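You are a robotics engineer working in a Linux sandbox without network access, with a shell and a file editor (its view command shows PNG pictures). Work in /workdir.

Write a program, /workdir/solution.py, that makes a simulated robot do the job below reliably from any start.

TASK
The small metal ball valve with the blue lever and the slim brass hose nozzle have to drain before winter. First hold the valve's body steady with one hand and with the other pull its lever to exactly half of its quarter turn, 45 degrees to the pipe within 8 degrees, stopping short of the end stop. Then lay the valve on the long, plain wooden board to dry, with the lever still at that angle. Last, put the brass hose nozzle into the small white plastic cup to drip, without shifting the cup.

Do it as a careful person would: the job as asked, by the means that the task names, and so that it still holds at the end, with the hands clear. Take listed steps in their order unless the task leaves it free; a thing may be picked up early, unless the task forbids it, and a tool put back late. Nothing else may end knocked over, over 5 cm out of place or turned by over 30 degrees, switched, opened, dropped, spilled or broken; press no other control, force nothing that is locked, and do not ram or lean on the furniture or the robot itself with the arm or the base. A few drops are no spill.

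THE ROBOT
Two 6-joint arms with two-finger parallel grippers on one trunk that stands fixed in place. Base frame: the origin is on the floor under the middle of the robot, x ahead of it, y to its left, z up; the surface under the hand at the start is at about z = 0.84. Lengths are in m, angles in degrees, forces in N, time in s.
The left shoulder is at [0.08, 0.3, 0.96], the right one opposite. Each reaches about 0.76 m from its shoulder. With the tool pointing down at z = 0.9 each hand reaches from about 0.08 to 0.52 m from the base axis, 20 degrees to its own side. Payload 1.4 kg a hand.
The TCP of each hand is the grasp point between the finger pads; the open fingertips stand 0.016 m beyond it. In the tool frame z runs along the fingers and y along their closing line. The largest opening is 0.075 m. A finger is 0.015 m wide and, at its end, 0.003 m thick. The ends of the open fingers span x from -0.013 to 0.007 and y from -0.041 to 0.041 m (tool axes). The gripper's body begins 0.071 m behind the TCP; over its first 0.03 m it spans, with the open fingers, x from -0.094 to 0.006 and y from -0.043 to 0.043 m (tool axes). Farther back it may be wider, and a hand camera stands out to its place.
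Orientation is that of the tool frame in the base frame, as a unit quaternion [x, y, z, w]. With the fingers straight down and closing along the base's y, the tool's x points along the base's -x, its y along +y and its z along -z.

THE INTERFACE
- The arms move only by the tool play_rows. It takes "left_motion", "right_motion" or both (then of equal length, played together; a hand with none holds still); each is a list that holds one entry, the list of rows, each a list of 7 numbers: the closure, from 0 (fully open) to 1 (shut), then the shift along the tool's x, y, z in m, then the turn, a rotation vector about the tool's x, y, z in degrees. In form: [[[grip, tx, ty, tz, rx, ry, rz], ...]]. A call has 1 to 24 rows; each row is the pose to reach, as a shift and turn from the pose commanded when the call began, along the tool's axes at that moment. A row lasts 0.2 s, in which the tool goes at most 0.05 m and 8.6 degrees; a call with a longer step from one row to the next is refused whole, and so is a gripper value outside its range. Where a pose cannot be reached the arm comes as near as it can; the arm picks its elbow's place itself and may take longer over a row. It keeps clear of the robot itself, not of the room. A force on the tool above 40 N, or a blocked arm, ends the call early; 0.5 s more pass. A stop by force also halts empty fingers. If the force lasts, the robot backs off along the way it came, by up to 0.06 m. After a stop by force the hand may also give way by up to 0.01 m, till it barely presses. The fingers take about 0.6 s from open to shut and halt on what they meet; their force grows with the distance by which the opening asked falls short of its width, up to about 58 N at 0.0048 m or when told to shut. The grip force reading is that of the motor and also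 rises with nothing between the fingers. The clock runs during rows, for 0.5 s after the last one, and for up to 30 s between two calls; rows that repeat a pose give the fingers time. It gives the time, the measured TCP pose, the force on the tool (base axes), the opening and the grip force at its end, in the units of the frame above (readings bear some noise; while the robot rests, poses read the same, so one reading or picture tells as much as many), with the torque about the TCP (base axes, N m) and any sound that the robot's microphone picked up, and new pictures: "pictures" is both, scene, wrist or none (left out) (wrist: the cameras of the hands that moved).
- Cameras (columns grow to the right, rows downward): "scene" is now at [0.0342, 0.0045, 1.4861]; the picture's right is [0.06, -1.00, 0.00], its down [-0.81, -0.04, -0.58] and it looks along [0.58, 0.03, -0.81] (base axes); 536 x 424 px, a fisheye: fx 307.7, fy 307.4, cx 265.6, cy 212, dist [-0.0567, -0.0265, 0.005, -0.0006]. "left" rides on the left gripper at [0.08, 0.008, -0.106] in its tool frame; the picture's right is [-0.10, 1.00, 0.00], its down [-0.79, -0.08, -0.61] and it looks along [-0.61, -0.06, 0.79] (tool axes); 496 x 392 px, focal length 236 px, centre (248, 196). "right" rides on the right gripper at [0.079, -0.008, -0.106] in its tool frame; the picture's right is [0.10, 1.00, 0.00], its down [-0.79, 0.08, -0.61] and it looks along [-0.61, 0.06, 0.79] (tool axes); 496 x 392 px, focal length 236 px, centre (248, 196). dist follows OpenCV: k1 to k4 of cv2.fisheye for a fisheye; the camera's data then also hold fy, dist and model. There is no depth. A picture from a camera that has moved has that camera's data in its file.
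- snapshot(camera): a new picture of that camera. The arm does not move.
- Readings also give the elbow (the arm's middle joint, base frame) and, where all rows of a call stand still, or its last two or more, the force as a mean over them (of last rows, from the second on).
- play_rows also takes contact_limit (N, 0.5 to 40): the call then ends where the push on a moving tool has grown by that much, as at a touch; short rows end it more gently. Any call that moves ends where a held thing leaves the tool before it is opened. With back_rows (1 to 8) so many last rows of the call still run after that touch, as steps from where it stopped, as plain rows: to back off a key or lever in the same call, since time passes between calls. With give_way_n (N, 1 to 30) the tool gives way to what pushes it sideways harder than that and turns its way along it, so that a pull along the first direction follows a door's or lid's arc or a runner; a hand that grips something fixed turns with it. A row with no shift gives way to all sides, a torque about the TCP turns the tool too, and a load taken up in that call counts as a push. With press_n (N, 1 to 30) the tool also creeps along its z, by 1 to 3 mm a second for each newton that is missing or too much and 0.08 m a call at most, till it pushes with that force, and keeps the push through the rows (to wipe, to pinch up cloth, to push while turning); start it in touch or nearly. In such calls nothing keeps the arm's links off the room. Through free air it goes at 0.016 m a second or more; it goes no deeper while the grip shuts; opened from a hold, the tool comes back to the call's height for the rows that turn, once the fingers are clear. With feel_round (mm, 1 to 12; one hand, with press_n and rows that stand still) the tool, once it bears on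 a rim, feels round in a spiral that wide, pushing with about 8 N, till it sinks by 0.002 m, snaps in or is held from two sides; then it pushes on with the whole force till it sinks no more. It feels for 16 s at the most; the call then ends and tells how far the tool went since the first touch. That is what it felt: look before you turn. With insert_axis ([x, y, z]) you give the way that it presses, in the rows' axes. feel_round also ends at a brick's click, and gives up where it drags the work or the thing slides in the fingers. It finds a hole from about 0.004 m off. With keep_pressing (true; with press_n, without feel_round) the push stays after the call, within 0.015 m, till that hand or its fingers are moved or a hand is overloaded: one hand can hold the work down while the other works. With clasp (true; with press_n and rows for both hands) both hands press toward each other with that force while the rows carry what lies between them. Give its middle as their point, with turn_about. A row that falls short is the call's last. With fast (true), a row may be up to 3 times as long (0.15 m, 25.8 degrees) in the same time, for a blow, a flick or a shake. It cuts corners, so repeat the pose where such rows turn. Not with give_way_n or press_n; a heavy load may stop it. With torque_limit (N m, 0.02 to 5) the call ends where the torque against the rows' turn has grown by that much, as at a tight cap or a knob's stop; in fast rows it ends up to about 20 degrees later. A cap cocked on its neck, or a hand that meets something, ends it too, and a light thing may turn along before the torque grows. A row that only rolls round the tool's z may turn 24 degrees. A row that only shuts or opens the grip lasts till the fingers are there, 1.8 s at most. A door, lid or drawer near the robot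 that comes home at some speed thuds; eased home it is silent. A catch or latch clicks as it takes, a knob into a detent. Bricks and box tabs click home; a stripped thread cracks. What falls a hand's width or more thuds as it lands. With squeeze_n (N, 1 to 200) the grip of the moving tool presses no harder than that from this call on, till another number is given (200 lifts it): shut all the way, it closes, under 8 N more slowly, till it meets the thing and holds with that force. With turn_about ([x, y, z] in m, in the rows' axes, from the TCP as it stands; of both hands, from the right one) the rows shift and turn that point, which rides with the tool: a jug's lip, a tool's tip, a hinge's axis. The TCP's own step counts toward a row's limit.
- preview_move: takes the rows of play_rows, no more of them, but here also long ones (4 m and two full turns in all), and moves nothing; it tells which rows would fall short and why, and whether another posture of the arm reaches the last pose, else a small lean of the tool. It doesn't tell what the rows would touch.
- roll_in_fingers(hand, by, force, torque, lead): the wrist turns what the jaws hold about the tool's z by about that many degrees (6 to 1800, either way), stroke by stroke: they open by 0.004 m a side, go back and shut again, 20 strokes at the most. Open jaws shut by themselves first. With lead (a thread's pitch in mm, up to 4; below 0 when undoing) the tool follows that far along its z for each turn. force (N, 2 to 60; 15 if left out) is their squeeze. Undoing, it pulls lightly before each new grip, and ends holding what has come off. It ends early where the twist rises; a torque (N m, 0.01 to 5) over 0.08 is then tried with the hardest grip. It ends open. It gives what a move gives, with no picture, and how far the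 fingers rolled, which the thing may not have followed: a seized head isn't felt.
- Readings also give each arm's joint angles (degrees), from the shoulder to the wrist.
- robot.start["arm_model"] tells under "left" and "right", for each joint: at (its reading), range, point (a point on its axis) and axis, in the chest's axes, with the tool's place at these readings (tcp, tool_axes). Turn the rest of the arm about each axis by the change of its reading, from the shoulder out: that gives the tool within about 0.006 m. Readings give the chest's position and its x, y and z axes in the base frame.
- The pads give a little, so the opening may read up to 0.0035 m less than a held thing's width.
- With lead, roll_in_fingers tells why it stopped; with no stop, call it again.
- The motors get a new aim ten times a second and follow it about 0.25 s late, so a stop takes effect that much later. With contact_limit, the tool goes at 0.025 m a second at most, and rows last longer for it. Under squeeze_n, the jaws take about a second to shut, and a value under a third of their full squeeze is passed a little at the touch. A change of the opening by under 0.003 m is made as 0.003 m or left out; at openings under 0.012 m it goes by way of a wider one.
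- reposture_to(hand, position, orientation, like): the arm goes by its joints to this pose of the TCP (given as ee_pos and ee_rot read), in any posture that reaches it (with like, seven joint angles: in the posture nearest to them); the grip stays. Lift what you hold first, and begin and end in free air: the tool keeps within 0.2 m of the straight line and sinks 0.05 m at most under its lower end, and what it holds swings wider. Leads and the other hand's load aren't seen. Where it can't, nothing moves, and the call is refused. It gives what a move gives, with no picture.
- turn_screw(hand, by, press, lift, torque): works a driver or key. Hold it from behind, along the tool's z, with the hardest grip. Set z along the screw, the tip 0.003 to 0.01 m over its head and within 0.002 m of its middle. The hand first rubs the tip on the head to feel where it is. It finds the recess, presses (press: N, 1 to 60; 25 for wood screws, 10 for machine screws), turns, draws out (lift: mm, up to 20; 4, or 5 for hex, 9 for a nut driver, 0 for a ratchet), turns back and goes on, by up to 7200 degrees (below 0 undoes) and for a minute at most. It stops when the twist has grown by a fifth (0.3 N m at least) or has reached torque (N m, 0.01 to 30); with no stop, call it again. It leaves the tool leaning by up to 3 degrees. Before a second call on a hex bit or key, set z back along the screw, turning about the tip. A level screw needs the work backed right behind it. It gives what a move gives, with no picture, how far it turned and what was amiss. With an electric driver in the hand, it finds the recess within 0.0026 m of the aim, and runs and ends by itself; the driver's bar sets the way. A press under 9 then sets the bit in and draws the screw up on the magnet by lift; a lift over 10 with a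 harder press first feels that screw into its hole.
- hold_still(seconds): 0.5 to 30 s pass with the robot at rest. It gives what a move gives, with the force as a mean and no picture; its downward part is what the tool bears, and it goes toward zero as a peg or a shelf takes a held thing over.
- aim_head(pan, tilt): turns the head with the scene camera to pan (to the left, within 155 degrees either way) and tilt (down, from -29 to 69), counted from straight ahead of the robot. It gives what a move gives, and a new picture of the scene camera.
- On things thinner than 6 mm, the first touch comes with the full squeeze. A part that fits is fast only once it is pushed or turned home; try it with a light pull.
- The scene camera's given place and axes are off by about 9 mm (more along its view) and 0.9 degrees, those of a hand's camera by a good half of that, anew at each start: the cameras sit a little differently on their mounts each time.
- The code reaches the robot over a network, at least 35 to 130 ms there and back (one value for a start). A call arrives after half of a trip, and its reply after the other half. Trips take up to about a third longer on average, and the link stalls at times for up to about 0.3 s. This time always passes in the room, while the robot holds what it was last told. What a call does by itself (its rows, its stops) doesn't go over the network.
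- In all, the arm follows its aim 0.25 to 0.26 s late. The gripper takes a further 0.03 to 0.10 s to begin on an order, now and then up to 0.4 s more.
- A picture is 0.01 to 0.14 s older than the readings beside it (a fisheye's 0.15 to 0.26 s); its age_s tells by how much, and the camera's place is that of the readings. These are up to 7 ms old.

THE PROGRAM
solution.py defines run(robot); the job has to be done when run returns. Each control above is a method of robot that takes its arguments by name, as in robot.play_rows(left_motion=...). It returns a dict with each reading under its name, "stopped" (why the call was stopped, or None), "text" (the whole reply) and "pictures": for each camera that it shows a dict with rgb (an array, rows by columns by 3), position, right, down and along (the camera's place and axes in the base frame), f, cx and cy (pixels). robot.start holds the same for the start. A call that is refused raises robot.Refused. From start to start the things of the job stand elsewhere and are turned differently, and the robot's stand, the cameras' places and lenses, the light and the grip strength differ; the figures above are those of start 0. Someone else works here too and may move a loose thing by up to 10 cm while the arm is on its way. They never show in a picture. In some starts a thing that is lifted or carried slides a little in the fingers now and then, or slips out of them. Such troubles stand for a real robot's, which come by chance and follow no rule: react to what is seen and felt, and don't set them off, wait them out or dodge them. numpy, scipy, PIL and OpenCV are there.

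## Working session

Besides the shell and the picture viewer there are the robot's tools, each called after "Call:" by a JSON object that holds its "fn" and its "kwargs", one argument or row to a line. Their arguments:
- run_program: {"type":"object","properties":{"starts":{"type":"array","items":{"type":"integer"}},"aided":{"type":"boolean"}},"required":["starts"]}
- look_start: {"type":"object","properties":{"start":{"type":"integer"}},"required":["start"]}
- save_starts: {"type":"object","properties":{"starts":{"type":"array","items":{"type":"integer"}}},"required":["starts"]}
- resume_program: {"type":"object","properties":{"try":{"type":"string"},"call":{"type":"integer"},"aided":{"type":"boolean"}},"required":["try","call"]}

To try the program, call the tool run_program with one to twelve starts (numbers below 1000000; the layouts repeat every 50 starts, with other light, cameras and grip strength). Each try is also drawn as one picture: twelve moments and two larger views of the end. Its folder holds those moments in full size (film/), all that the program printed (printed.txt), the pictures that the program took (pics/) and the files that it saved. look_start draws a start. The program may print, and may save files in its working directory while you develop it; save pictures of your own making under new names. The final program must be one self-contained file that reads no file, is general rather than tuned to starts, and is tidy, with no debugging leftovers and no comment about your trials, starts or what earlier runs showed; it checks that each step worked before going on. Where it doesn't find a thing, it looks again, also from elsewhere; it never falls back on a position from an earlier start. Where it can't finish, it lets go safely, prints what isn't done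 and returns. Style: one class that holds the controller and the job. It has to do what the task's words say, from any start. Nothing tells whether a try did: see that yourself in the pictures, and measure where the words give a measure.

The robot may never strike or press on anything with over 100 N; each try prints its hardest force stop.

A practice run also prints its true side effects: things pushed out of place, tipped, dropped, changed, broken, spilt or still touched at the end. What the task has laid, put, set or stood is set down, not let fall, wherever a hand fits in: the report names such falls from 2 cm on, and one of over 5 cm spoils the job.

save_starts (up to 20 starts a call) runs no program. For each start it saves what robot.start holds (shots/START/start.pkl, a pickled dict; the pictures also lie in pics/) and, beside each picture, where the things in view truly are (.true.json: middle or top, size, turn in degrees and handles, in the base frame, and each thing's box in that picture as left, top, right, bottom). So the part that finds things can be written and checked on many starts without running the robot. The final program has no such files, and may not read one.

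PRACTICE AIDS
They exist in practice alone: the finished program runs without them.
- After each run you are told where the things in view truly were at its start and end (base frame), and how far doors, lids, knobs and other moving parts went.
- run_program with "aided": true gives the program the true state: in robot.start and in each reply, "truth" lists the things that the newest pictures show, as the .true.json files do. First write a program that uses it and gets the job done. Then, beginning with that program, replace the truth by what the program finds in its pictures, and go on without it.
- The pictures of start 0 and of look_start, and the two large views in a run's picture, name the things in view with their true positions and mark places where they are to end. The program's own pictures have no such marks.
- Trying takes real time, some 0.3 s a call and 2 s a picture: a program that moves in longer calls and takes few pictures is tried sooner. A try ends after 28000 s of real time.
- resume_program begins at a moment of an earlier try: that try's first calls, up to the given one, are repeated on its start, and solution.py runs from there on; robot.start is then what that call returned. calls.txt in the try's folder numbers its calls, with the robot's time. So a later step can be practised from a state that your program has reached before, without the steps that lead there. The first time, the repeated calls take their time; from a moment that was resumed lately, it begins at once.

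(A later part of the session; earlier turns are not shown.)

```bash
cd /workdir; sed -n 1,340p src/e_job.py
```

```text
# ---------------------------------------------------------------- the job

LEVER_GOAL = 45
PINCH = shift(0.032, 0, 0.065) @ tool(0, -64)      # the hand on the lever, in the lever's frame
HEAD_AIMS = ((0, 42), (14, 36), (-14, 48), (0, 30))
SURE = {"valve": 0.36, "board": 0.33, "nozzle": 0.4, "cup": 0.42}
DETOUR = 3.0                                       # cost of setting a thing down to take it anew
HOPELESS = 30.0


class Job:
    """Controller and job. A step that goes wrong raises RuntimeError and is tried again."""

    def __init__(self, robot):
        self.robot, self.reading = robot, robot.start
        self.closure = dict.fromkeys(SIDE, 0.0)
        self.mount = {hand: inv(self.pose(hand)) @ camera_pose(robot.start["pictures"][hand]) for hand in SIDE}
        self.mount_error = dict.fromkeys(SIDE, np.zeros(3))
        self.head_error = None                         # how far the head camera misplaces things
        self.first_overview = self.overview = None     # the head camera's pictures of the table
        self.things = {}                               # name -> pose of what stands free
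        self.load = None                               # the grasp by which a thing is held
        self.entry_costs = {}
        self.lever = 0
        self.mishaps = 0

    # ------------------------------------------------------------ moving

    def pose(self, hand):
        axes = Rotation.from_quat(self.reading[hand + "_ee_rot"]).as_matrix()
        return frame(self.reading[hand + "_ee_pos"], axes)

    def width(self, hand):
        return self.reading[hand + "_gripper_width"]

    def holds(self, hand):
        return self.load is not None and self.load.hand == hand

    def play(self, hand, path):
        """Plays one row for each pose. Rows count from the measured pose, which makes up for the sag."""
        origin = self.pose(hand)
        for first in range(0, len(path), 24):
            steps = inv(origin) @ path[first:first + 24]
            rows = [[self.closure[hand], *step[:3, 3].tolist(), *rotation_vector(step).tolist()] for step in steps]
            self.reading = self.robot.play_rows(**{hand + "_motion": [rows]})
            origin = origin @ steps[-1]
            if self.load and self.width(self.load.hand) < self.load.width - 0.005:
                raise RuntimeError(f"the {self.load.name} slipped")
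            if self.reading["stopped"]:
                raise RuntimeError(f"a move was stopped: {self.reading['stopped']}")

    def glide(self, hand, goal, step=0.015):
        """Moves in a straight line."""
        start = self.pose(hand)
        change = inv(start) @ goal
        place, rotation = change[:3, 3], rotation_vector(change)
        count = int(max(norm(place) / step, norm(rotation) / 5)) + 1
        self.play(hand, np.array([start @ from_vectors(place * k, rotation * k)
                                  for k in np.arange(1, count + 1) / count]))

    def settle(self, hand, goal, within=0.002):
        """Glides to a pose and works off what the joints' friction leaves over."""
        for _ in range(4):
            miss = inv(self.pose(hand)) @ goal
            square = norm(rotation_vector(miss)) < 2.5
            if square and norm(miss[:3, 3]) < within:
                return
            self.glide(hand, self.pose(hand) @ frame(miss[:3, 3]) if square else goal)

    def travel(self, hand, goal):
        """Goes to a pose by the joints, over the lowest arch that keeps clear of everything."""
        start, routes = self.pose(hand), []
        for rise in (0, 0.03, 0.06, 0.1, 0.14):
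            top = min(start[2, 3], goal[2, 3]) + rise
            corners = np.array([start, *(shift(z=max(0, top - end[2, 3])) @ end for end in (start, goal)), goal])
            angles = joints_for(hand, corners)[0]
            angles[1:3] = angles[1:3].clip(LIMITS[:, 0] + 4, LIMITS[:, 1] - 4)
            path = poses_for(hand, np.vstack([np.linspace(a, b, 80) for a, b in zip(angles, angles[1:])]))
            gone = norm(path[::4, :3, 3] - start[:3, 3], axis=1)
            left = norm(path[::4, :3, 3] - goal[:3, 3], axis=1)
            gaps = self.clearance(hand, path[::4], self.width(hand))
            wanted = np.minimum(gaps[0] + gone / 2, gaps[-1] + left / 2).clip(None, 0.035)
            routes.append(((wanted - gaps).max() + rise / 20, path))
        path = min(routes, key=lambda route: route[0])[1]
        steps = inv(path[:-1]) @ path[1:]
        turns = np.degrees(Rotation.from_matrix(steps[:, :3, :3]).magnitude())
        pace = 0.022 if self.holds(hand) else 0.032
        rows = np.r_[0, np.cumsum(np.maximum(norm(steps[:, :3, 3], axis=1) / pace, turns / 5.5))]
        eased = np.linspace(0, 1, int(rows[-1] * 1.1) + 4)[1:]
        eased -= np.sin(2 * np.pi * eased) / 25
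        self.play(hand, path[np.interp(eased * rows[-1], rows, np.arange(len(path))).round().astype(int)])

    def grip(self, hand, opening):
        self.closure[hand] = float(np.clip(1 - opening / WIDEST, 0, 1))
        self.play(hand, np.array([self.pose(hand)] * 4))

    def park(self, hand):
        """Takes the hand out of the head camera's view; a load stays above the place it came from."""
        home = shift(z=0.08) @ self.load.origin if self.holds(hand) else shift(0.33, 0.36 * SIDE[hand], 1.03) @ tool(0, 10)
        if norm((self.pose(hand) - home)[:3, 3]) > 0.03:
            self.travel(hand, home)

    def lower(self, goal):
        """Lowers the load to about the hand's goal, until something bears it.

        The joints' friction also halts the hand, so the higher it halts, the longer it is pushed on.
        """
        hand, lag = self.load.hand, 0.0
        height = self.pose(hand)[2, 3] - goal[2, 3]
        while lag < min(0.005 + 1.5 * max(0, height + 0.003), 0.045):
            if height < -0.03:
                raise RuntimeError(f"nothing is there to bear the {self.load.name}")
            step = max(0.005, height / 2)
            self.glide(hand, frame(goal[:3, 3] + [0, 0, height - step], self.pose(hand)[:3, :3]), step=0.004)
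            sunk = height - (self.pose(hand)[2, 3] - goal[2, 3])
            height, lag = height - sunk, lag + step - sunk if sunk < 0.6 * step else 0.0

    # ------------------------------------------------------------ seeing

    def model(self, name):
        return shape(name, self.lever if name == "valve" else 0)

    def middle(self, name, pose):
        return apply(pose, self.model(name)["middle"])

    def look(self, camera, subject=None):
        """A new picture, with the hands blanked out, and their load unless it is the subject."""
        picture = prepare(self.robot.snapshot(camera=camera)["pictures"][camera])
        if camera in SIDE:
            picture["tool"] = picture["pose"] @ inv(self.mount[camera])
            picture["pose"] = picture["tool"] @ frame(self.mount_error[camera]) @ self.mount[camera]
            front = np.array([[7, 0, 15], [7, 2, 15], [7, 0, -70], [7, 30, -70]]) / 1000
            front[:, 1] += self.width(camera) / 2
            covers = [apply(picture["tool"], front * [1, side, 1]) for side in (-1, 1)]
        else:
            if self.head_error is not None:
                picture["pose"][:3, 3] -= self.head_error
            covers = [apply(self.pose(hand), part) for hand in SIDE for part in hand_parts(self.width(hand))]
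        if self.load and self.load.name != subject:
            covers.append(apply(self.pose(self.load.hand) @ self.load.hold, self.model(self.load.name)["corners"]))
        for cover in covers:
            pixels = project(picture, apply(inv(picture["pose"]), cover)).round().astype(np.int32)
            cv2.fillConvexPoly(picture["free"], cv2.convexHull(pixels), 0)
        return picture

    def calibrate(self):
        """Finds each hand camera's true place from where it sees the fingertips, in two pictures that agree."""
        for hand, side in SIDE.items():
            offsets, self.closure[hand] = [], 0.0
            for y, heading, tilt in ((0.22, 20, 10), (0.17, 25, 0), (0.25, 0, 15), (0.12, 30, 5), (0.2, 0, 35)):
                self.travel(hand, shift(0.4, y * side, 1.01) @ tool(-heading * side, tilt))
                offset = camera_offset(self.look(hand), self.mount[hand])
                if offset is None:
                    continue
                offsets.append(offset)
                agreeing = [other for other in offsets if norm(other - offset) < 0.0015]
                self.mount_error[hand] = np.median(agreeing if len(agreeing) > 1 else offsets, axis=0)
                if len(agreeing) > 1:
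                    break
            self.park(hand)

    def support(self, name, x, y):
        """Height of what bears a thing at this place."""
        if name not in ("valve", "nozzle") or "board" not in self.things:
            return TABLE + 0 * x
        inside = distance_to("board", self.things["board"], shift(x, y, TABLE + 0.01)[..., :3, 3]) < 0
        return np.where(inside, BOARD_TOP, TABLE)

    def rests(self, name, upset=False):
        """The ways in which a thing may rest at the origin: upright, or upset by a mishap."""
        if upset:
            return [turn("z", yaw) @ way for way in fallen(name, self.lever) for yaw in range(0, 360, 15) if self.mishaps]
        return list(turn("z", {"valve": range(0, 360, 15), "board": range(0, 180, 6)}.get(name, [0])))

    def grounded(self, name, seen):
        """The pose at rest that comes nearest to one that was seen."""
        way = max([np.eye(4), *fallen(name, self.lever)], key=lambda way: way[2, :3] @ seen[2, :3])
        axis = 2 if name == "nozzle" and way[2, 2] < 0.5 else 0
        pose = turn("z", bearing(seen[:3, axis])) @ way
        place = self.middle(name, seen)
        return shift(*(place - self.middle(name, pose))[:2], self.support(name, *place[:2])) @ pose

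    def survey(self, *names):
        """Finds things with the head camera, looking again with other aims until it is sure."""
        for hand in SIDE:
            self.park(hand)
        self.entry_costs.clear()
        best = {name: 0.0 for name in names if not self.load or name != self.load.name}
        for aim in HEAD_AIMS:
            doubtful = [name for name in best if best[name] < SURE[name]]
            if not doubtful:
                return
            self.reading = self.robot.aim_head(pan=aim[0], tilt=aim[1])
            picture = self.look("scene")
            if aim == HEAD_AIMS[0]:
                self.overview, self.first_overview = picture, self.first_overview or picture
            for name in doubtful:
                found = [search_table(picture, self.model(name), self.rests(name), self.support)]
                if aim == HEAD_AIMS[0] and self.rests(name, upset=True):
                    altered = only_changes(picture, self.first_overview)
                    found.append(search_table(altered, self.model(name), self.rests(name, upset=True), self.support))
                score, pose = max(found, key=lambda pair: pair[0])
                if score > best[name]:
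                    best[name], self.things[name] = score, self.grounded(name, pose)
        for name, score in best.items():
            if score < 0.6 * SURE[name]:
                raise RuntimeError(f"the {name} is not in sight")

    def sight(self, picture, name, guesses, reach=0.015, spread=LOOSE, least=0.28):
        """Pose of a thing near a guess, or near the best of several."""
        guesses = [shift(z=z * spread[2]) @ guess for guess in np.reshape(guesses, (-1, 4, 4)) for z in (-0.8, 0, 0.8)]
        score, pose = search(picture, self.model(name), guesses, reach, spread, keep=5 + len(guesses) // 8)
        if score < least:
            raise RuntimeError(f"the {name} is not where it was")
        return pose

    def find(self, hand, name, reach):
        """Pose of a thing that rests near its known place in any way, from the hand's camera."""
        x, y, _ = self.middle(name, self.things[name])
        rests = self.rests(name) + self.rests(name, upset=True)
        return self.sight(self.look(hand), name, shift(x, y, self.support(name, x, y)) @ rests, reach)

    def view(self, hand, name, heading):
        """Looks at a thing from a safe height with a hand's camera and puts its place right."""
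        place = self.middle(name, self.things[name])
        outward = bearing(place - shoulder(hand))
        back, tilt, share = grid(np.arange(0.07, 0.22, 0.02), (20, 28, 36), (1, 0.5, 0))
        headings = turn("z", outward + share * wrap(heading - outward))
        views = shift(*place[:2], TABLE + 0.145) @ headings @ shift(x=-back) @ tool(0, tilt)
        cost = self.burden(hand, views[:, None], WIDEST) + 5 * back + tilt / 100 - share / 5
        self.travel(hand, views[cost.argmin()])
        seen = self.find(hand, name, 0.06)
        if self.head_error is None:
            if norm((place - self.middle(name, seen))[:2]) > 0.02:  # it may have been moved meanwhile
                self.survey(name)
            self.head_error = (self.middle(name, self.things[name]) - self.middle(name, seen)) * [1, 1, 0]
            self.things = {other: frame(-self.head_error) @ pose for other, pose in self.things.items()}
        self.things[name] = self.grounded(name, seen)

    def confirm(self, name):
        """Makes sure with the head camera that nobody has moved the board or the cup."""
        picture, model = self.look("scene"), self.model(name)
        here = search(picture, model, [self.things[name]], 0.012, FLAT)[0]
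        elsewhere = search_table(picture, model, self.rests(name), self.support)[0]
        if elsewhere > max(1.4 * here, 0.7 * SURE[name]):
            raise RuntimeError(f"the {name} is not where it was")

    def nozzle_in_cup(self):
        """Whether the head camera sees brass in the cup's mouth."""
        self.survey("cup")
        picture = self.overview
        mouth = np.vstack([lathe((66, radius)) for radius in range(4, 28, 3)]) / 1000
        pixels = project(picture, apply(inv(picture["pose"]) @ self.things["cup"], mouth))
        return (sample(picture["colour"]["nozzle"], pixels) > 0.3).mean() > 0.06

    # ------------------------------------------------------------ planning

    def clearance(self, hand, poses, opening, skip=()):
        """Least distance, at each pose, of the hand and its load from the table and the things."""
        cloud = np.vstack(hand_parts(opening))
        if self.holds(hand):
            cloud = np.vstack([cloud, apply(self.load.hold, self.model(self.load.name)["points"][::25])])
        points = apply(poses, cloud)
        heights = points[..., 2] - TABLE
        if skip:  # the fingers have to come near the table to take or leave a thing
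            heights = heights + 0.02 * (norm(cloud, axis=1) < 0.085)
        gaps = [distance_to(name, pose, points) for name, pose in self.things.items() if name not in skip]
        return np.minimum.reduce([heights, *gaps]).min(-1)

    def burden(self, hand, moves, opening, skip=()):
        """Cost of each sequence of poses, by how near it comes to the arm's limits and to things."""
        angles, spare = joints_for(hand, moves)
        room = np.minimum(angles - LIMITS[:, 0], LIMITS[:, 1] - angles).min(-1)
        cost = strain(room.min(-1) / 14) + strain(spare.min(-1) / 0.02)
        usable = cost < 8
        if usable.any():
            cost[usable] += 2 * strain(self.clearance(hand, moves[usable], opening, skip).min(-1) / 0.025)
        return np.where(usable, cost, cost + HOPELESS)

    def valve_grasps(self, valve):
        """Grasps of the valve's hexagons, the holds once the jaws have squared it up, and their costs."""
        roll = np.degrees(np.arctan2(valve[2, 1], valve[2, 2]))
        flat = np.clip(60 * round(roll / 60), -120, 60)
        bank = np.clip(roll - flat, -30, 30)
        end, slant, tilt = grid((-1, 1), range(-35, 36, 5), range(16, 53, 4))
        places = shift(0.031 * end, 0, 0.021 + abs(bank) / 6000)
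        grasps = valve @ rolled(bank - roll) @ places @ tool(90 + 90 * end + slant, tilt)
        holds = inv(rolled(-flat) @ places @ tool(90 + 90 * end, tilt))
        cost = (slant / 30) ** 4 + abs(slant) / 100 + ((tilt - 38) / 40) ** 2
        if self.lever > 10:  # the lever stands in the way of these
            cost += HOPELESS * ((end > 0) | (abs(slant) > 20))
        return grasps, holds, rolled(flat), cost, np.where(end < 0, 0, DETOUR)

    def nozzle_grasps(self, hand, nozzle):
        """Grasps of the standing or lying nozzle, the holds that they give, and their costs."""
        if nozzle[2, 2] > 0.5:
            tilt, heading = grid(range(30, 71, 5), range(-90, 91, 10))
            grasps = frame(apply(nozzle, [0, 0, 0.063])) @ tool(heading, tilt)
            rest, cost = np.eye(4), ((tilt - 50) / 40) ** 2
        else:
            tilt, heading = grid(range(-35, 51, 5), (0, 180))
            places = (nozzle @ shift(z=np.where((tilt < -10) & (heading == 0), 0.063, 0.04)))[:, :3, 3]
            places[:, 2] = nozzle[2, 3] + 0.002
            grasps = frame(places) @ tool(bearing(nozzle[:3, 2]) + heading, tilt)
            rest, cost = fallen("nozzle", 0)[0], (tilt.clip(0) / 60) ** 2
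        holds = inv(grasps) @ nozzle
        slopes = np.degrees(np.arctan2(-holds[:, 0, 2], -holds[:, 2, 2])).round()
        for slope in slopes[(slopes > 0) & (slopes < 85)]:
            if (hand, slope) not in self.entry_costs:
                self.entry_costs[hand, slope] = self.choose_entry(hand, inv(shift(z=0.063) @ tool(0, slope)))[0]
        onward = np.array([self.entry_costs.get((hand, slope), np.inf) for slope in slopes])
        return grasps, holds, rest, cost, onward.clip(None, DETOUR)

    def choose_grasp(self, name, pose):
        """The best grasp of a thing at this pose. It is direct if the job can go on from it."""
        options = []
        for hand in ("right",) if name == "valve" else SIDE:
            found = self.valve_grasps(pose) if name == "valve" else self.nozzle_grasps(hand, pose)
            grasps, holds, rest, extra, onward = found
            moves = np.stack([grasps, grasps @ shift(z=-0.045), shift(z=0.025) @ grasps], 1)
            for opening in (WIDEST, 0.052) if pose[2, 2] > 0.5 else (0.046,):
                cost = self.burden(hand, moves, opening, skip=(name,)) + extra + onward
                if opening < WIDEST:
                    cost += 0.3 + 3 * extra
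                k = cost.argmin()
                options.append(SimpleNamespace(name=name, hand=hand, cost=cost[k], pose=inv(pose) @ grasps[k],
                                               opening=opening, hold=holds[k], rest=rest, direct=onward[k] < DETOUR))
        return min(options, key=lambda option: option.cost)

    def choose_nudge(self):
        """Cost, and first and last pose (valve's frame), of the push that best frees the valve for a grasp."""
        valve, options = self.things["valve"], []
        for end, side, stroke in product((-1, 1), (-1, 1), (0.028, 0.042)):
            heading, tilt = grid(range(0, 360, 10), (36, 42, 48))
            ahead = tool(heading, 90)[:, :3, 2]
            hands = frame(-0.003 * ahead) @ tool(heading, tilt)
            contact = 0.018 + 0.008 * abs(ahead[:, 1])
            paths = np.stack([shift(0.033 * end, side * (contact + gap), 0.023) @ hands
```

```bash
cd /workdir; sed -n 340,670p src/e_job.py; cat dev/dbg.py; cat dev/sum.py
```

```text
            paths = np.stack([shift(0.033 * end, side * (contact + gap), 0.023) @ hands
                              for gap in (0.013, -stroke)], 1)
            moves = valve @ np.concatenate([paths, shift(z=0.05) @ paths[:, :1]], 1)
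            cost = self.burden("right", moves, 0, skip=("valve",))
            cost += HOPELESS * ((side * ahead[:, 1] > 0.2) | (end * ahead[:, 0] > 0.4))
            pivot = shift(x=-0.015 * end)
            turned = valve @ pivot @ turn("z", -end * side * np.degrees(np.arctan(stroke / 0.048))) @ inv(pivot)
            room = min(distance_to(name, pose, apply(turned, self.model("valve")["corners"])).min()
                       for name, pose in self.things.items() if name != "valve")
            later = 1.5 + strain(room / 0.02) + self.choose_grasp("valve", turned).cost
            options.append((cost.min() + later, paths[cost.argmin()]))
        return min(options, key=lambda option: option[0])

    def choose_entry(self, hand, hold):
        """Cost and the hand's poses (above, inside; cup's frame) for standing the nozzle in the cup."""
        heading, lean = grid(range(-90, 91, 10), range(-15, 16, 5))
        ahead = turn("z", -bearing(inv(hold)[:3, 2]))
        above, inside = (shift(z=z) @ turn("z", heading) @ shift(x=-slope / 3000) @ turn("y", slope) @ ahead @ inv(hold)
                         for z, slope in ((0.086, lean), (0.005, np.maximum(lean, 0.4 * lean))))
        cup = frame(self.things["cup"][:3, 3])
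        moves = np.stack([shift(z=0.025) @ cup @ above, cup @ inside], 1)
        cost = self.burden(hand, moves, 0.035, skip=("cup", "nozzle")) + (lean / 15) ** 2
        k = cost.argmin()
        return cost[k], above[k], inside[k]

    def choose_spot(self):
        """A pose on bare table for the load, from which it can be taken well."""
        load, picture = self.load, self.overview
        x, y = grid(np.arange(0.4, 0.66, 0.025), np.arange(-0.3, 0.15, 0.03))
        patches = apply(shift(x, y, TABLE), block(*[np.linspace(-0.05, 0.05, 7)] * 2, [0]))
        colours = sample(picture["lab"], project(picture, apply(inv(picture["pose"]), patches)))
        odd = norm(colours - np.median(colours, axis=(0, 1)), axis=-1) > 20
        ground = 2 * odd.mean(1) + 10 * (colours[..., 0] < 45).mean(1)
        index, yaw = grid(np.flatnonzero(ground < ground.min() + 1), range(0, 360, 10))
        spots = shift(x[index], y[index], TABLE) @ turn("z", yaw) @ load.rest
        puts = self.put(spots)
        moves = np.stack([puts, shift(z=0.05) @ puts, puts @ shift(z=-0.05)], 1)
        room = np.min([distance_to(name, pose, spots[:, :3, 3]) for name, pose in self.things.items()], 0)
        cost = self.burden(load.hand, moves, 0.045, skip=(load.name,)) + ground[index] + 2 * strain(room / 0.08)
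        cost += 2 * norm(puts[:, :3, 3] - self.pose(load.hand)[:3, 3], axis=1)
        best = (np.inf, None)
        for k in np.argsort(cost)[:900]:
            if cost[k] < best[0]:
                best = min(best, (cost[k] + self.choose_grasp(load.name, spots[k]).cost, k))
        return spots[best[1]]

    def choose_posture(self):
        """Pose in which the right hand holds the valve so that the left can work the lever."""
        left = np.array([*(turn("z", -angle) @ PINCH for angle in (-5, 25, 58)),
                         PINCH @ shift(z=-0.07), turn("z", -LEVER_GOAL) @ PINCH @ shift(z=-0.06)])
        random = np.random.default_rng(0)
        low, high = np.array([0.42, -0.15, 0.88, 50, -35, -180]), np.array([0.56, 0.12, 1.05, 130, 35, 180])
        draws = random.uniform(low, high, (4000, 6))
        for narrowing in (0.1, 0.05, 0.03, 0.015, 0):
            poses = frame(draws[:, :3], Rotation.from_euler("ZYX", draws[:, 3:], degrees=True).as_matrix())
            right = poses @ inv(self.load.hold)
            room = np.min([norm(draws[:, :2] - self.things[name][:2, 3], axis=1) for name in ("nozzle", "cup")], 0)
            cost = (self.burden("right", np.stack([right, shift(z=0.03) @ right], 1), self.width("right"))
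                    + self.burden("left", shift(z=-0.015) @ poses[:, None] @ left, 0.04)
                    + strain(room / 0.15) + 4 * draws[:, 2] - 3 * draws[:, 0])
            draws = np.repeat(draws[np.argsort(cost)[:10]], 40, axis=0)
            draws = (draws + narrowing * (high - low) * random.normal(size=draws.shape)).clip(low, high)
        return poses[cost.argmin()]

    def choose_rest(self):
        """Pose for the valve on the board's middle line that leaves room to fetch the nozzle."""
        options, yaw = [], np.arange(0, 360, 10)
        for along in (0, -0.03, 0.03, -0.05, 0.05):
            rests = self.things["board"] @ shift(along, 0, BOARD_TOP - TABLE) @ turn("z", yaw) @ self.load.rest
            puts = self.put(rests)
            moves = np.stack([puts, shift(z=0.06) @ puts, puts @ shift(z=-0.05)], 1)
            cost = self.burden("right", moves, 0.045, skip=("board",)) + 0.3 * np.sin(np.radians(yaw)) ** 2
            self.things["valve"] = rests[cost.argmin()]
            self.entry_costs.clear()
            later = self.choose_grasp("nozzle", self.things["nozzle"]).cost
            options.append((cost.min() + later + 6 * abs(along), self.things.pop("valve")))
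        return min(options, key=lambda option: option[0])[1]

    # ------------------------------------------------------------ taking and setting down

    def check_hold(self):
        """Measures how the load sits in the fingers, in which it may have sagged or slid."""
        load = self.load
        picture = self.look(load.hand, load.name)
        guesses = picture["tool"] @ load.hold
        if load.name == "valve":
            sag, roll = grid(range(-8, 33, 8), (0,) if load.rest[2, 2] > 0.9 else (-25, 0, 25))
            guesses = picture["tool"] @ turn("y", sag) @ load.hold @ rolled(roll)
        seen = self.sight(picture, load.name, guesses, 0.008, (0.003, 0.003, 0.005, 4, 4, 4), least=0.15)
        load.hold = inv(picture["tool"]) @ seen

    def put(self, rests):
        """The hand's poses that bring the load to rest; a valve that has sagged much stays askew."""
        load = self.load
        hands = shift(z=load.level) @ rests @ inv(load.hold)
        if load.name != "valve":
            return hands
        eased = hands @ turn("y", (np.degrees(np.arccos(-hands[..., 2, 2])) - 54).clip(0))
        corners = apply(load.hold, self.model("valve")["corners"])
        return shift(z=apply(hands, corners)[..., 2].min(-1) - apply(eased, corners)[..., 2].min(-1)) @ eased

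    def nudge(self, path):
        """Turns the valve on the table by pushing one of its ends with the shut fingers."""
        self.closure["right"] = 1.0
        self.travel("right", shift(z=0.06) @ self.things["valve"] @ path[0])
        valve = self.sight(self.look("right"), "valve", self.things["valve"], 0.03)
        self.settle("right", valve @ path[0], 0.004)
        valve = self.sight(self.look("right"), "valve", valve)
        self.settle("right", valve @ path[0], 0.003)
        self.glide("right", valve @ path[1], step=0.004)
        self.glide("right", shift(z=0.01) @ valve @ path[0])
        self.glide("right", shift(z=0.06) @ self.pose("right"))

    def take(self, grasp):
        """Closes in on a thing by sight, grips it and lifts it."""
        name, hand, seen = grasp.name, grasp.hand, self.things[grasp.name]
        self.closure[hand] = 1 - grasp.opening / WIDEST
        self.travel(hand, shift(z=0.015) @ seen @ grasp.pose @ shift(z=-0.055))
        for back in (0.025, 0, 0):
            seen = self.sight(self.look(hand), name, seen, 0.025)
            self.things[name] = self.grounded(name, seen)
            self.settle(hand, seen @ grasp.pose @ shift(z=-back), 0.003)
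        self.grip(hand, 0)
        if not 0.011 < self.width(hand) < 0.031:
            raise RuntimeError(f"the fingers missed the {name}")
        self.load, grasp.origin, grasp.width = grasp, self.pose(hand), self.width(hand)
        grasp.level = self.middle(name, seen)[2] - self.middle(name, self.things.pop(name))[2]
        self.glide(hand, shift(z=0.05) @ self.pose(hand), step=0.008)
        self.check_hold()

    def pick(self, name):
        """Takes a thing up, or only turns it where that makes for a much better grasp."""
        grasp = self.choose_grasp(name, self.things[name])
        self.closure[grasp.hand] = 0.0
        self.view(grasp.hand, name, bearing((self.things[name] @ grasp.pose)[:3, 2]))
        grasp = self.choose_grasp(name, self.things[name])
        if name == "valve" and grasp.cost > DETOUR + 1.5 and self.things[name][2, 2] > 0.5:
            cost, path = self.choose_nudge()
            if cost < grasp.cost:
                return self.nudge(path)
        if grasp.cost > HOPELESS:
            raise RuntimeError(f"the {name} is out of reach")
        self.park("left" if grasp.hand == "right" else "right")
        self.take(grasp)

    def fetch(self, name):
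        """Gets a thing into a grasp that suits the job, setting it down on the way if need be."""
        for _ in range(5):
            if not self.load:
                self.pick(name)
            if self.load and self.load.direct:
                return
            if self.load:
                spot = self.choose_spot()
                self.carry(spot)
                self.set_down(spot)
            self.survey(name)
        raise RuntimeError(f"no good grasp of the {name} was found")

    def carry(self, rest):
        """Brings the load a little above a pose."""
        self.travel(self.load.hand, shift(z=0.045) @ self.put(rest))
        self.check_hold()
        self.settle(self.load.hand, shift(z=0.03) @ self.put(rest), 0.006)

    def set_down(self, rest):
        load = self.load
        self.lower(self.put(rest))
        self.things[load.name] = self.pose(load.hand) @ load.hold
        self.let_go(load.hand, 0.024)

    def let_go(self, hand, wider, back=0.05):
        """Opens the fingers, at first just enough for a load to settle between them, and withdraws."""
        width = self.width(hand)
        if self.holds(hand):
            self.load = None
            self.grip(hand, width + 0.005)
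        self.grip(hand, width + wider)
        self.glide(hand, shift(z=0.03) @ self.pose(hand) @ shift(z=-back), step=0.01)

    def recover(self, keep):
        """After a mishap: frees the hands, except (with keep) one that still holds its load well."""
        self.reading = self.robot.hold_still(seconds=0.5)
        if self.load and self.width(self.load.hand) < 0.005:
            self.load = None
        if self.load:
            keep = keep and self.width(self.load.hand) > self.load.width - 0.003
            self.load.width = self.width(self.load.hand)
        for hand in SIDE:
            if not self.holds(hand):
                if self.pose(hand)[2, 3] < 1.0:
                    self.let_go(hand, max(0, 0.04 - self.width(hand)))
                self.park(hand)
        if self.load and not keep:
            hand, origin = self.load.hand, self.load.origin
            if norm((self.pose(hand) - origin)[:2, 3]) > 0.03:
                self.travel(hand, shift(z=0.05) @ origin)
            self.lower(origin)
            self.let_go(hand, 0.024)

    # ------------------------------------------------------------ the lever

    def read_lever(self, valve):
        """Views the valve from its front end and measures the lever. Returns the valve's pose."""
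        self.settle("left", valve @ PINCH @ shift(z=-0.055), 0.006)
        picture = self.look("left", "valve")
        pose = inv(picture["pose"]) @ self.sight(picture, "valve", valve, 0.03)
        self.lever = LEVER_GOAL
        for span, step in ((51, 6), (6, 2), (2, 1)):
            angles = range(self.lever - span, self.lever + span + 1, step)
            fits = [refine(picture, shape("valve", angle), pose, pose, TIGHT, (3, 2, 1.2)) for angle in angles]
            best = np.argmax([match(picture, shape("valve", angle), fit)[0] for angle, fit in zip(angles, fits)])
            pose, self.lever = fits[best], angles[best]
        return picture["pose"] @ pose

    def pull_lever(self, valve, lift, slack):
        """Pinches the lever, swings it about the stem to the goal, and lets go of it."""
        pinch = turn("z", -self.lever) @ shift(z=lift) @ PINCH
        self.settle("left", valve @ pinch @ shift(z=-0.055), 0.006)
        for back in (0.025, 0):
            self.settle("left", valve @ pinch @ shift(z=-back))
            valve = self.sight(self.look("left", "valve"), "valve", valve)
        self.settle("left", valve @ pinch)
        self.grip("left", 0)
        if 0.011 < self.width("left") < 0.017:
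            way = LEVER_GOAL - self.lever
            end = way + slack * np.sign(way)
            angles = np.r_[np.linspace(0, end, int(abs(end) / 3) + 2)[1:], end, np.linspace(end, way, 3)]
            self.play("left", valve @ turn("z", -angles) @ inv(valve) @ self.pose("left"))
            self.lever = LEVER_GOAL
        self.grip("left", 0.034)
        self.glide("left", self.pose("left") @ shift(z=-0.055))
        return valve

    def set_lever(self):
        valve = self.choose_posture()
        self.travel("right", valve @ inv(self.load.hold))
        self.settle("right", valve @ inv(self.load.hold), 0.006)
        self.closure["left"] = 1 - 0.04 / WIDEST
        self.travel("left", valve @ PINCH @ shift(z=-0.1))
        valve, slack = self.read_lever(valve), 3
        for lift in (0, 0.003, -0.003, 0.005, -0.005):
            wanted = LEVER_GOAL - self.lever
            if abs(wanted) <= 3:
                break
            valve = self.read_lever(self.pull_lever(valve, lift, slack))
            slack = np.clip(slack + (LEVER_GOAL - self.lever) * np.sign(wanted), 1, slack + 5)
        if abs(self.lever - LEVER_GOAL) > 5:
            raise RuntimeError("the lever does not come to its angle")
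        self.glide("left", self.pose("left") @ shift(z=-0.04))
        self.park("left")

    # ------------------------------------------------------------ the steps

    def lay_valve(self):
        rest = self.choose_rest()
        self.carry(rest)
        self.confirm("board")
        self.set_down(rest)
        self.things["valve"] = self.grounded("valve", self.find("right", "valve", 0.03))
        if self.things["valve"][2, 3] < TABLE + 0.015:
            raise RuntimeError("the valve is not on the board")

    def drain_valve(self):
        self.survey("board", "valve", "nozzle", "cup")
        self.fetch("valve")
        self.set_lever()
        self.lay_valve()

    def stand_nozzle(self):
        hand = self.load.hand
        self.view(hand, "cup", bearing(self.choose_entry(hand, self.load.hold)[1][:3, 2]))
        self.check_hold()
        cup = frame(self.things["cup"][:3, 3])
        _, above, inside = self.choose_entry(hand, self.load.hold)
        self.travel(hand, shift(z=0.01) @ cup @ above)
        self.confirm("cup")
        for goal in (above, shift(z=0.04) @ inside):
            self.settle(hand, cup @ goal, 0.004)
            with suppress(RuntimeError):  # little of the cup shows from here
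                seen = self.sight(self.look(hand), "cup", cup, 0.012, (0.006, 0.006, 0.01, 3, 3, 1))
                cup = frame(apply(seen, [0, 0, 0.06])) @ shift(z=-0.06)
            if (self.pose(hand) - cup @ goal)[2, 3] > 0.025:
                raise RuntimeError("the nozzle does not go into the cup")
        self.lower(cup @ inside)
        self.things["nozzle"] = self.pose(hand) @ self.load.hold
        self.let_go(hand, 0.014, back=0)

    def drain_nozzle(self):
        if not self.load and self.nozzle_in_cup():
            return
        self.survey("nozzle", "cup")
        self.fetch("nozzle")
        self.stand_nozzle()
        if not self.nozzle_in_cup():
            raise RuntimeError("the nozzle is not in the cup")

    def attempt(self, step):
        """Tries a step until it works. Returns what went wrong if it never does."""
        for number in range(8):
            try:
                return step()
            except (RuntimeError, self.robot.Refused) as error:
                trouble = error
            self.mishaps += 1
            for _ in range(3):
                with suppress(RuntimeError, self.robot.Refused):
                    self.recover(keep=number % 2 == 0)
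                    break
        return trouble

    def run(self):
        steps = {"checking the cameras": self.calibrate,
                 "setting the lever and laying the valve on the board": self.drain_valve,
                 "putting the nozzle into the cup": self.drain_nozzle}
        for number, step in enumerate(steps.values()):
            trouble = self.attempt(step)
            if trouble:
                print(f"Not done: {'; '.join(list(steps)[number:])} ({trouble}).")
                return
        print("Done.")


def run(robot):
    Job(robot).run()


# ======== development logging ========
import pickle, time, traceback
_STACK = []; _LOG = open('log.txt', 'w'); _REC = []; _depth = [0]; _JOB = []
def _p(*a): print('  ' * _depth[0] + ' '.join(map(str, a)), file=_LOG, flush=True)
def _s(x):
    if isinstance(x, np.ndarray) and x.shape == (4, 4):
        return '[%d %d %d|%d %d %d]' % (*np.round(x[:3, 3] * 1000), *np.round(Rotation.from_matrix(x[:3, :3]).as_euler('ZYX', degrees=True)))
    if isinstance(x, np.ndarray): return str(np.round(x, 3).tolist()) if x.size < 8 else 'arr'
    if isinstance(x, dict): return '{}'
    if isinstance(x, SimpleNamespace): return '<%s %s c%.2f o%d %s %s>' % (x.name, x.hand, x.cost, x.opening * 1000, 'D' if x.direct else '-', _s(x.pose))
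    if isinstance(x, (tuple, list)): return '(' + ' '.join(map(_s, x)) + ')'
    if isinstance(x, float): return '%.3f' % x
    return str(x)
def _wrap(name, quiet=False):
    f = getattr(Job, name, None)
    if f is None: return
    def g(self, *a, **k):
        _JOB[:] = [self]
        if not quiet: _p('>', name, *map(_s, a), 't=%.0f' % self.reading['t'], '#%d' % _N[0]); _depth[0] += 1
        _STACK.append(name)
        try: r = f(self, *a, **k)
        except Exception as e:
            if not getattr(e, '_told', 0): _p('! %s: %r' % ('/'.join(_STACK), e)); e._told = 1
            raise
        finally:
            _STACK.pop()
            if not quiet: _depth[0] -= 1
        if name in ('settle', 'travel'):
            _p(name, a[0][0], _s(a[1]), 'miss', np.round((self.pose(a[0]) - a[1])[:3, 3] * 1000).astype(int).tolist(), 'clear %d' % (1000 * self.clearance(a[0], self.pose(a[0]), self.width(a[0]))), '#%d' % _N[0])
        elif name == 'grip': _p('grip', a[0][0], self.width(a[0]))
        elif name == 'calibrate': _p('mount', *[np.round(m * 1000, 1) for m in self.mount_error.values()])
        elif name == 'check_hold': _p('hold', _s(inv(self.load.hold)), self.width(self.load.hand))
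        elif name == 'read_lever': _p('lever', self.lever)
        elif name == 'survey': _p(*[n + _s(t) for n, t in self.things.items()])
        elif name == 'view': _p('head_error', _s(self.head_error), _s(self.things[a[1]]))
        elif name == 'choose_grasp':
            if not _busy[0]: _p(name, _s(r))
        elif r is not None: _p('=', name, _s(r))
        return r
    setattr(Job, name, g)
_busy = [0]; _N = [0]
def _mute(name):
    f = getattr(Job, name, None)
    if f is None: return
    def g(self, *a, **k):
        _busy[0] += 1
        try: return f(self, *a, **k)
        finally: _busy[0] -= 1
    setattr(Job, name, g)
for _n in 'choose_spot choose_rest choose_nudge'.split(): _mute(_n)
for _n in 'survey view pick take nudge set_down lower set_lever pull_lever lay_valve drain_valve drain_nozzle stand_nozzle recover confirm nozzle_in_cup'.split(): _wrap(_n)
for _n in 'calibrate settle travel grip check_hold read_lever choose_grasp choose_spot choose_rest choose_posture choose_nudge'.split(): _wrap(_n, True)
_search = search
def search(picture, model, poses, *a, **k):
    score, pose = _search(picture, model, poses, *a, **k)
    _REC.append(dict(pic={k: v for k, v in picture.items() if k not in ('lab', 'slopes', 'colour', 'free')}, free=picture['free'].astype(bool), name=model['name'],
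                     lever=_JOB[0].lever if _JOB else 0, where=list(_STACK), poses=poses if len(poses) < 40 else None, args=a, pose=pose, score=score))
    mid = model['middle']; near = min(poses, key=lambda T: norm(apply(T, mid) - apply(pose, mid)) + norm(T[:3, :3] - pose[:3, :3]) / 20)
    _p('fit%d' % (len(_REC) - 1), model['name'], '%.2f' % score, _s(pose), 'd', np.round((apply(pose, mid) - apply(poses[len(poses) // 2] if len(poses) < 40 else near, mid)) * 1000).astype(int).tolist())
    return score, pose
class _Robot:
    def __init__(self, robot): self._r = robot; self.start = robot.start; self.Refused = robot.Refused; self._seen = {}
    def __getattr__(self, name):
        def call(**k):
            r = getattr(self._r, name)(**k); _N[0] += 1
            for l in r['text'].split('\n'):
                if 'short' in l or 'sound' in l.lower() or 'heard' in l: _p('~', l[:150])
            if r.get('stopped'): _p('~ STOP', r['stopped'])
            if name == 'play_rows' and _depth[0] and _TRACE[0]:
                h = 'left' if 'left_motion' in k else 'right'; _p('.', np.round(np.array(r[h + '_ee_pos']) * 1000, 1).tolist())
            for t in r.get('truth', []):
                n = t['name']
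                if n in ('ball valve', 'ball valve lever', 'hose nozzle', 'mixing cup', 'oak shelf board'):
                    v = t['now'] if 'now' in t else (t['centre'], t['yaw'], t['tilt'])
                    if self._seen.get(n) != v: _p('   TRUE', n, v); self._seen[n] = v
            return r
        return call
_TRACE = [0]
_lower = Job.lower
def _lower2(self, *a, **k):
    _TRACE[0] = 1
    try: return _lower(self, *a, **k)
    finally: _TRACE[0] = 0
Job.lower = _lower2
_run = run
def run(robot):
    try: _run(_Robot(robot))
    except Exception: _p(traceback.format_exc()[-700:]); print(traceback.format_exc()[-300:])
    finally: pickle.dump(_REC, open('rec.pkl', 'wb'))
# python3 dev/sum.py 020 -> one block per try
import sys,glob,re,ast,numpy as np
for pat in sys.argv[1:]:
  for d in sorted(glob.glob(f'/workdir/runs/{pat}*')):
    L=open(d+'/log.txt').read().split('\n'); T={}; T0={}; ev=[]; low=None; sc={}; prev={}
    for i,l in enumerate(L):
        s=l.strip(); m=re.match(r'TRUE (.*?) ([\(\-\d].*)',s)
        if m:
            n=m[1]; v=ast.literal_eval(m[2]); T[n]=v; T0.setdefault(n,v)
        elif s.startswith('> lower'): low=1
        elif s.startswith('grip') and low: low=None; ev.append('rel(%s)'%before)
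        elif s.startswith('!'): ev.append('\n   '+s[:110].replace('RuntimeError','')+'\n  ')
        elif s.startswith('~'): ev.append('~'+re.sub(r'.*\(row \d+: ','',s)[:45])
        elif s.startswith('lever'): ev.append('L%s/%s'%(s.split()[1],T.get('ball valve lever')))
        elif s.startswith('> take'): g=s.split(); ev.append('take:%s,%s,%s,%s,%s'%(g[2][1],g[3][0],g[4],g[5],g[6])); cur='ball valve' if 'valve' in g[2] else 'hose nozzle'
        elif s.startswith('hold'): g=re.findall(r'-?[\d.]+',s); ev.append('h[%s %s %s|%s w%.1f t%s]'%(g[0],g[1],g[2],g[4],float(g[6])*1000,T.get(cur,[0,0,'?'])[2]))
        elif s.startswith('> nudge'): ev.append('NUDGE')
        elif s.startswith('fit'):
            g=s.split(); sc.setdefault(g[1][0],[]).append(float(g[2]))
        if low and s.startswith('.'): 
            nx=[x for x in L[i+1:i+4] if 'TRUE '+cur+' (' in x and not any('grip' in y for y in L[i+1:L.index(x,i+1)+1]) ]
            v=T.get(cur); before='z%s t%s'%(v[0][2],v[2]) if v else '?'
    cup=np.hypot(*(np.array(T['mixing cup'][0])-T0['mixing cup'][0])[:2])*1000 if 'mixing cup' in T else -1
    P=open(d+'/printed.txt').read().strip()[-120:]
    print(d.split('/')[-1],P,'cup %.0f'%cup,'min',{k:min(v) for k,v in sc.items()},[l for l in L if l.startswith('mount')][:1]); print('  ',' '.join(ev))
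```

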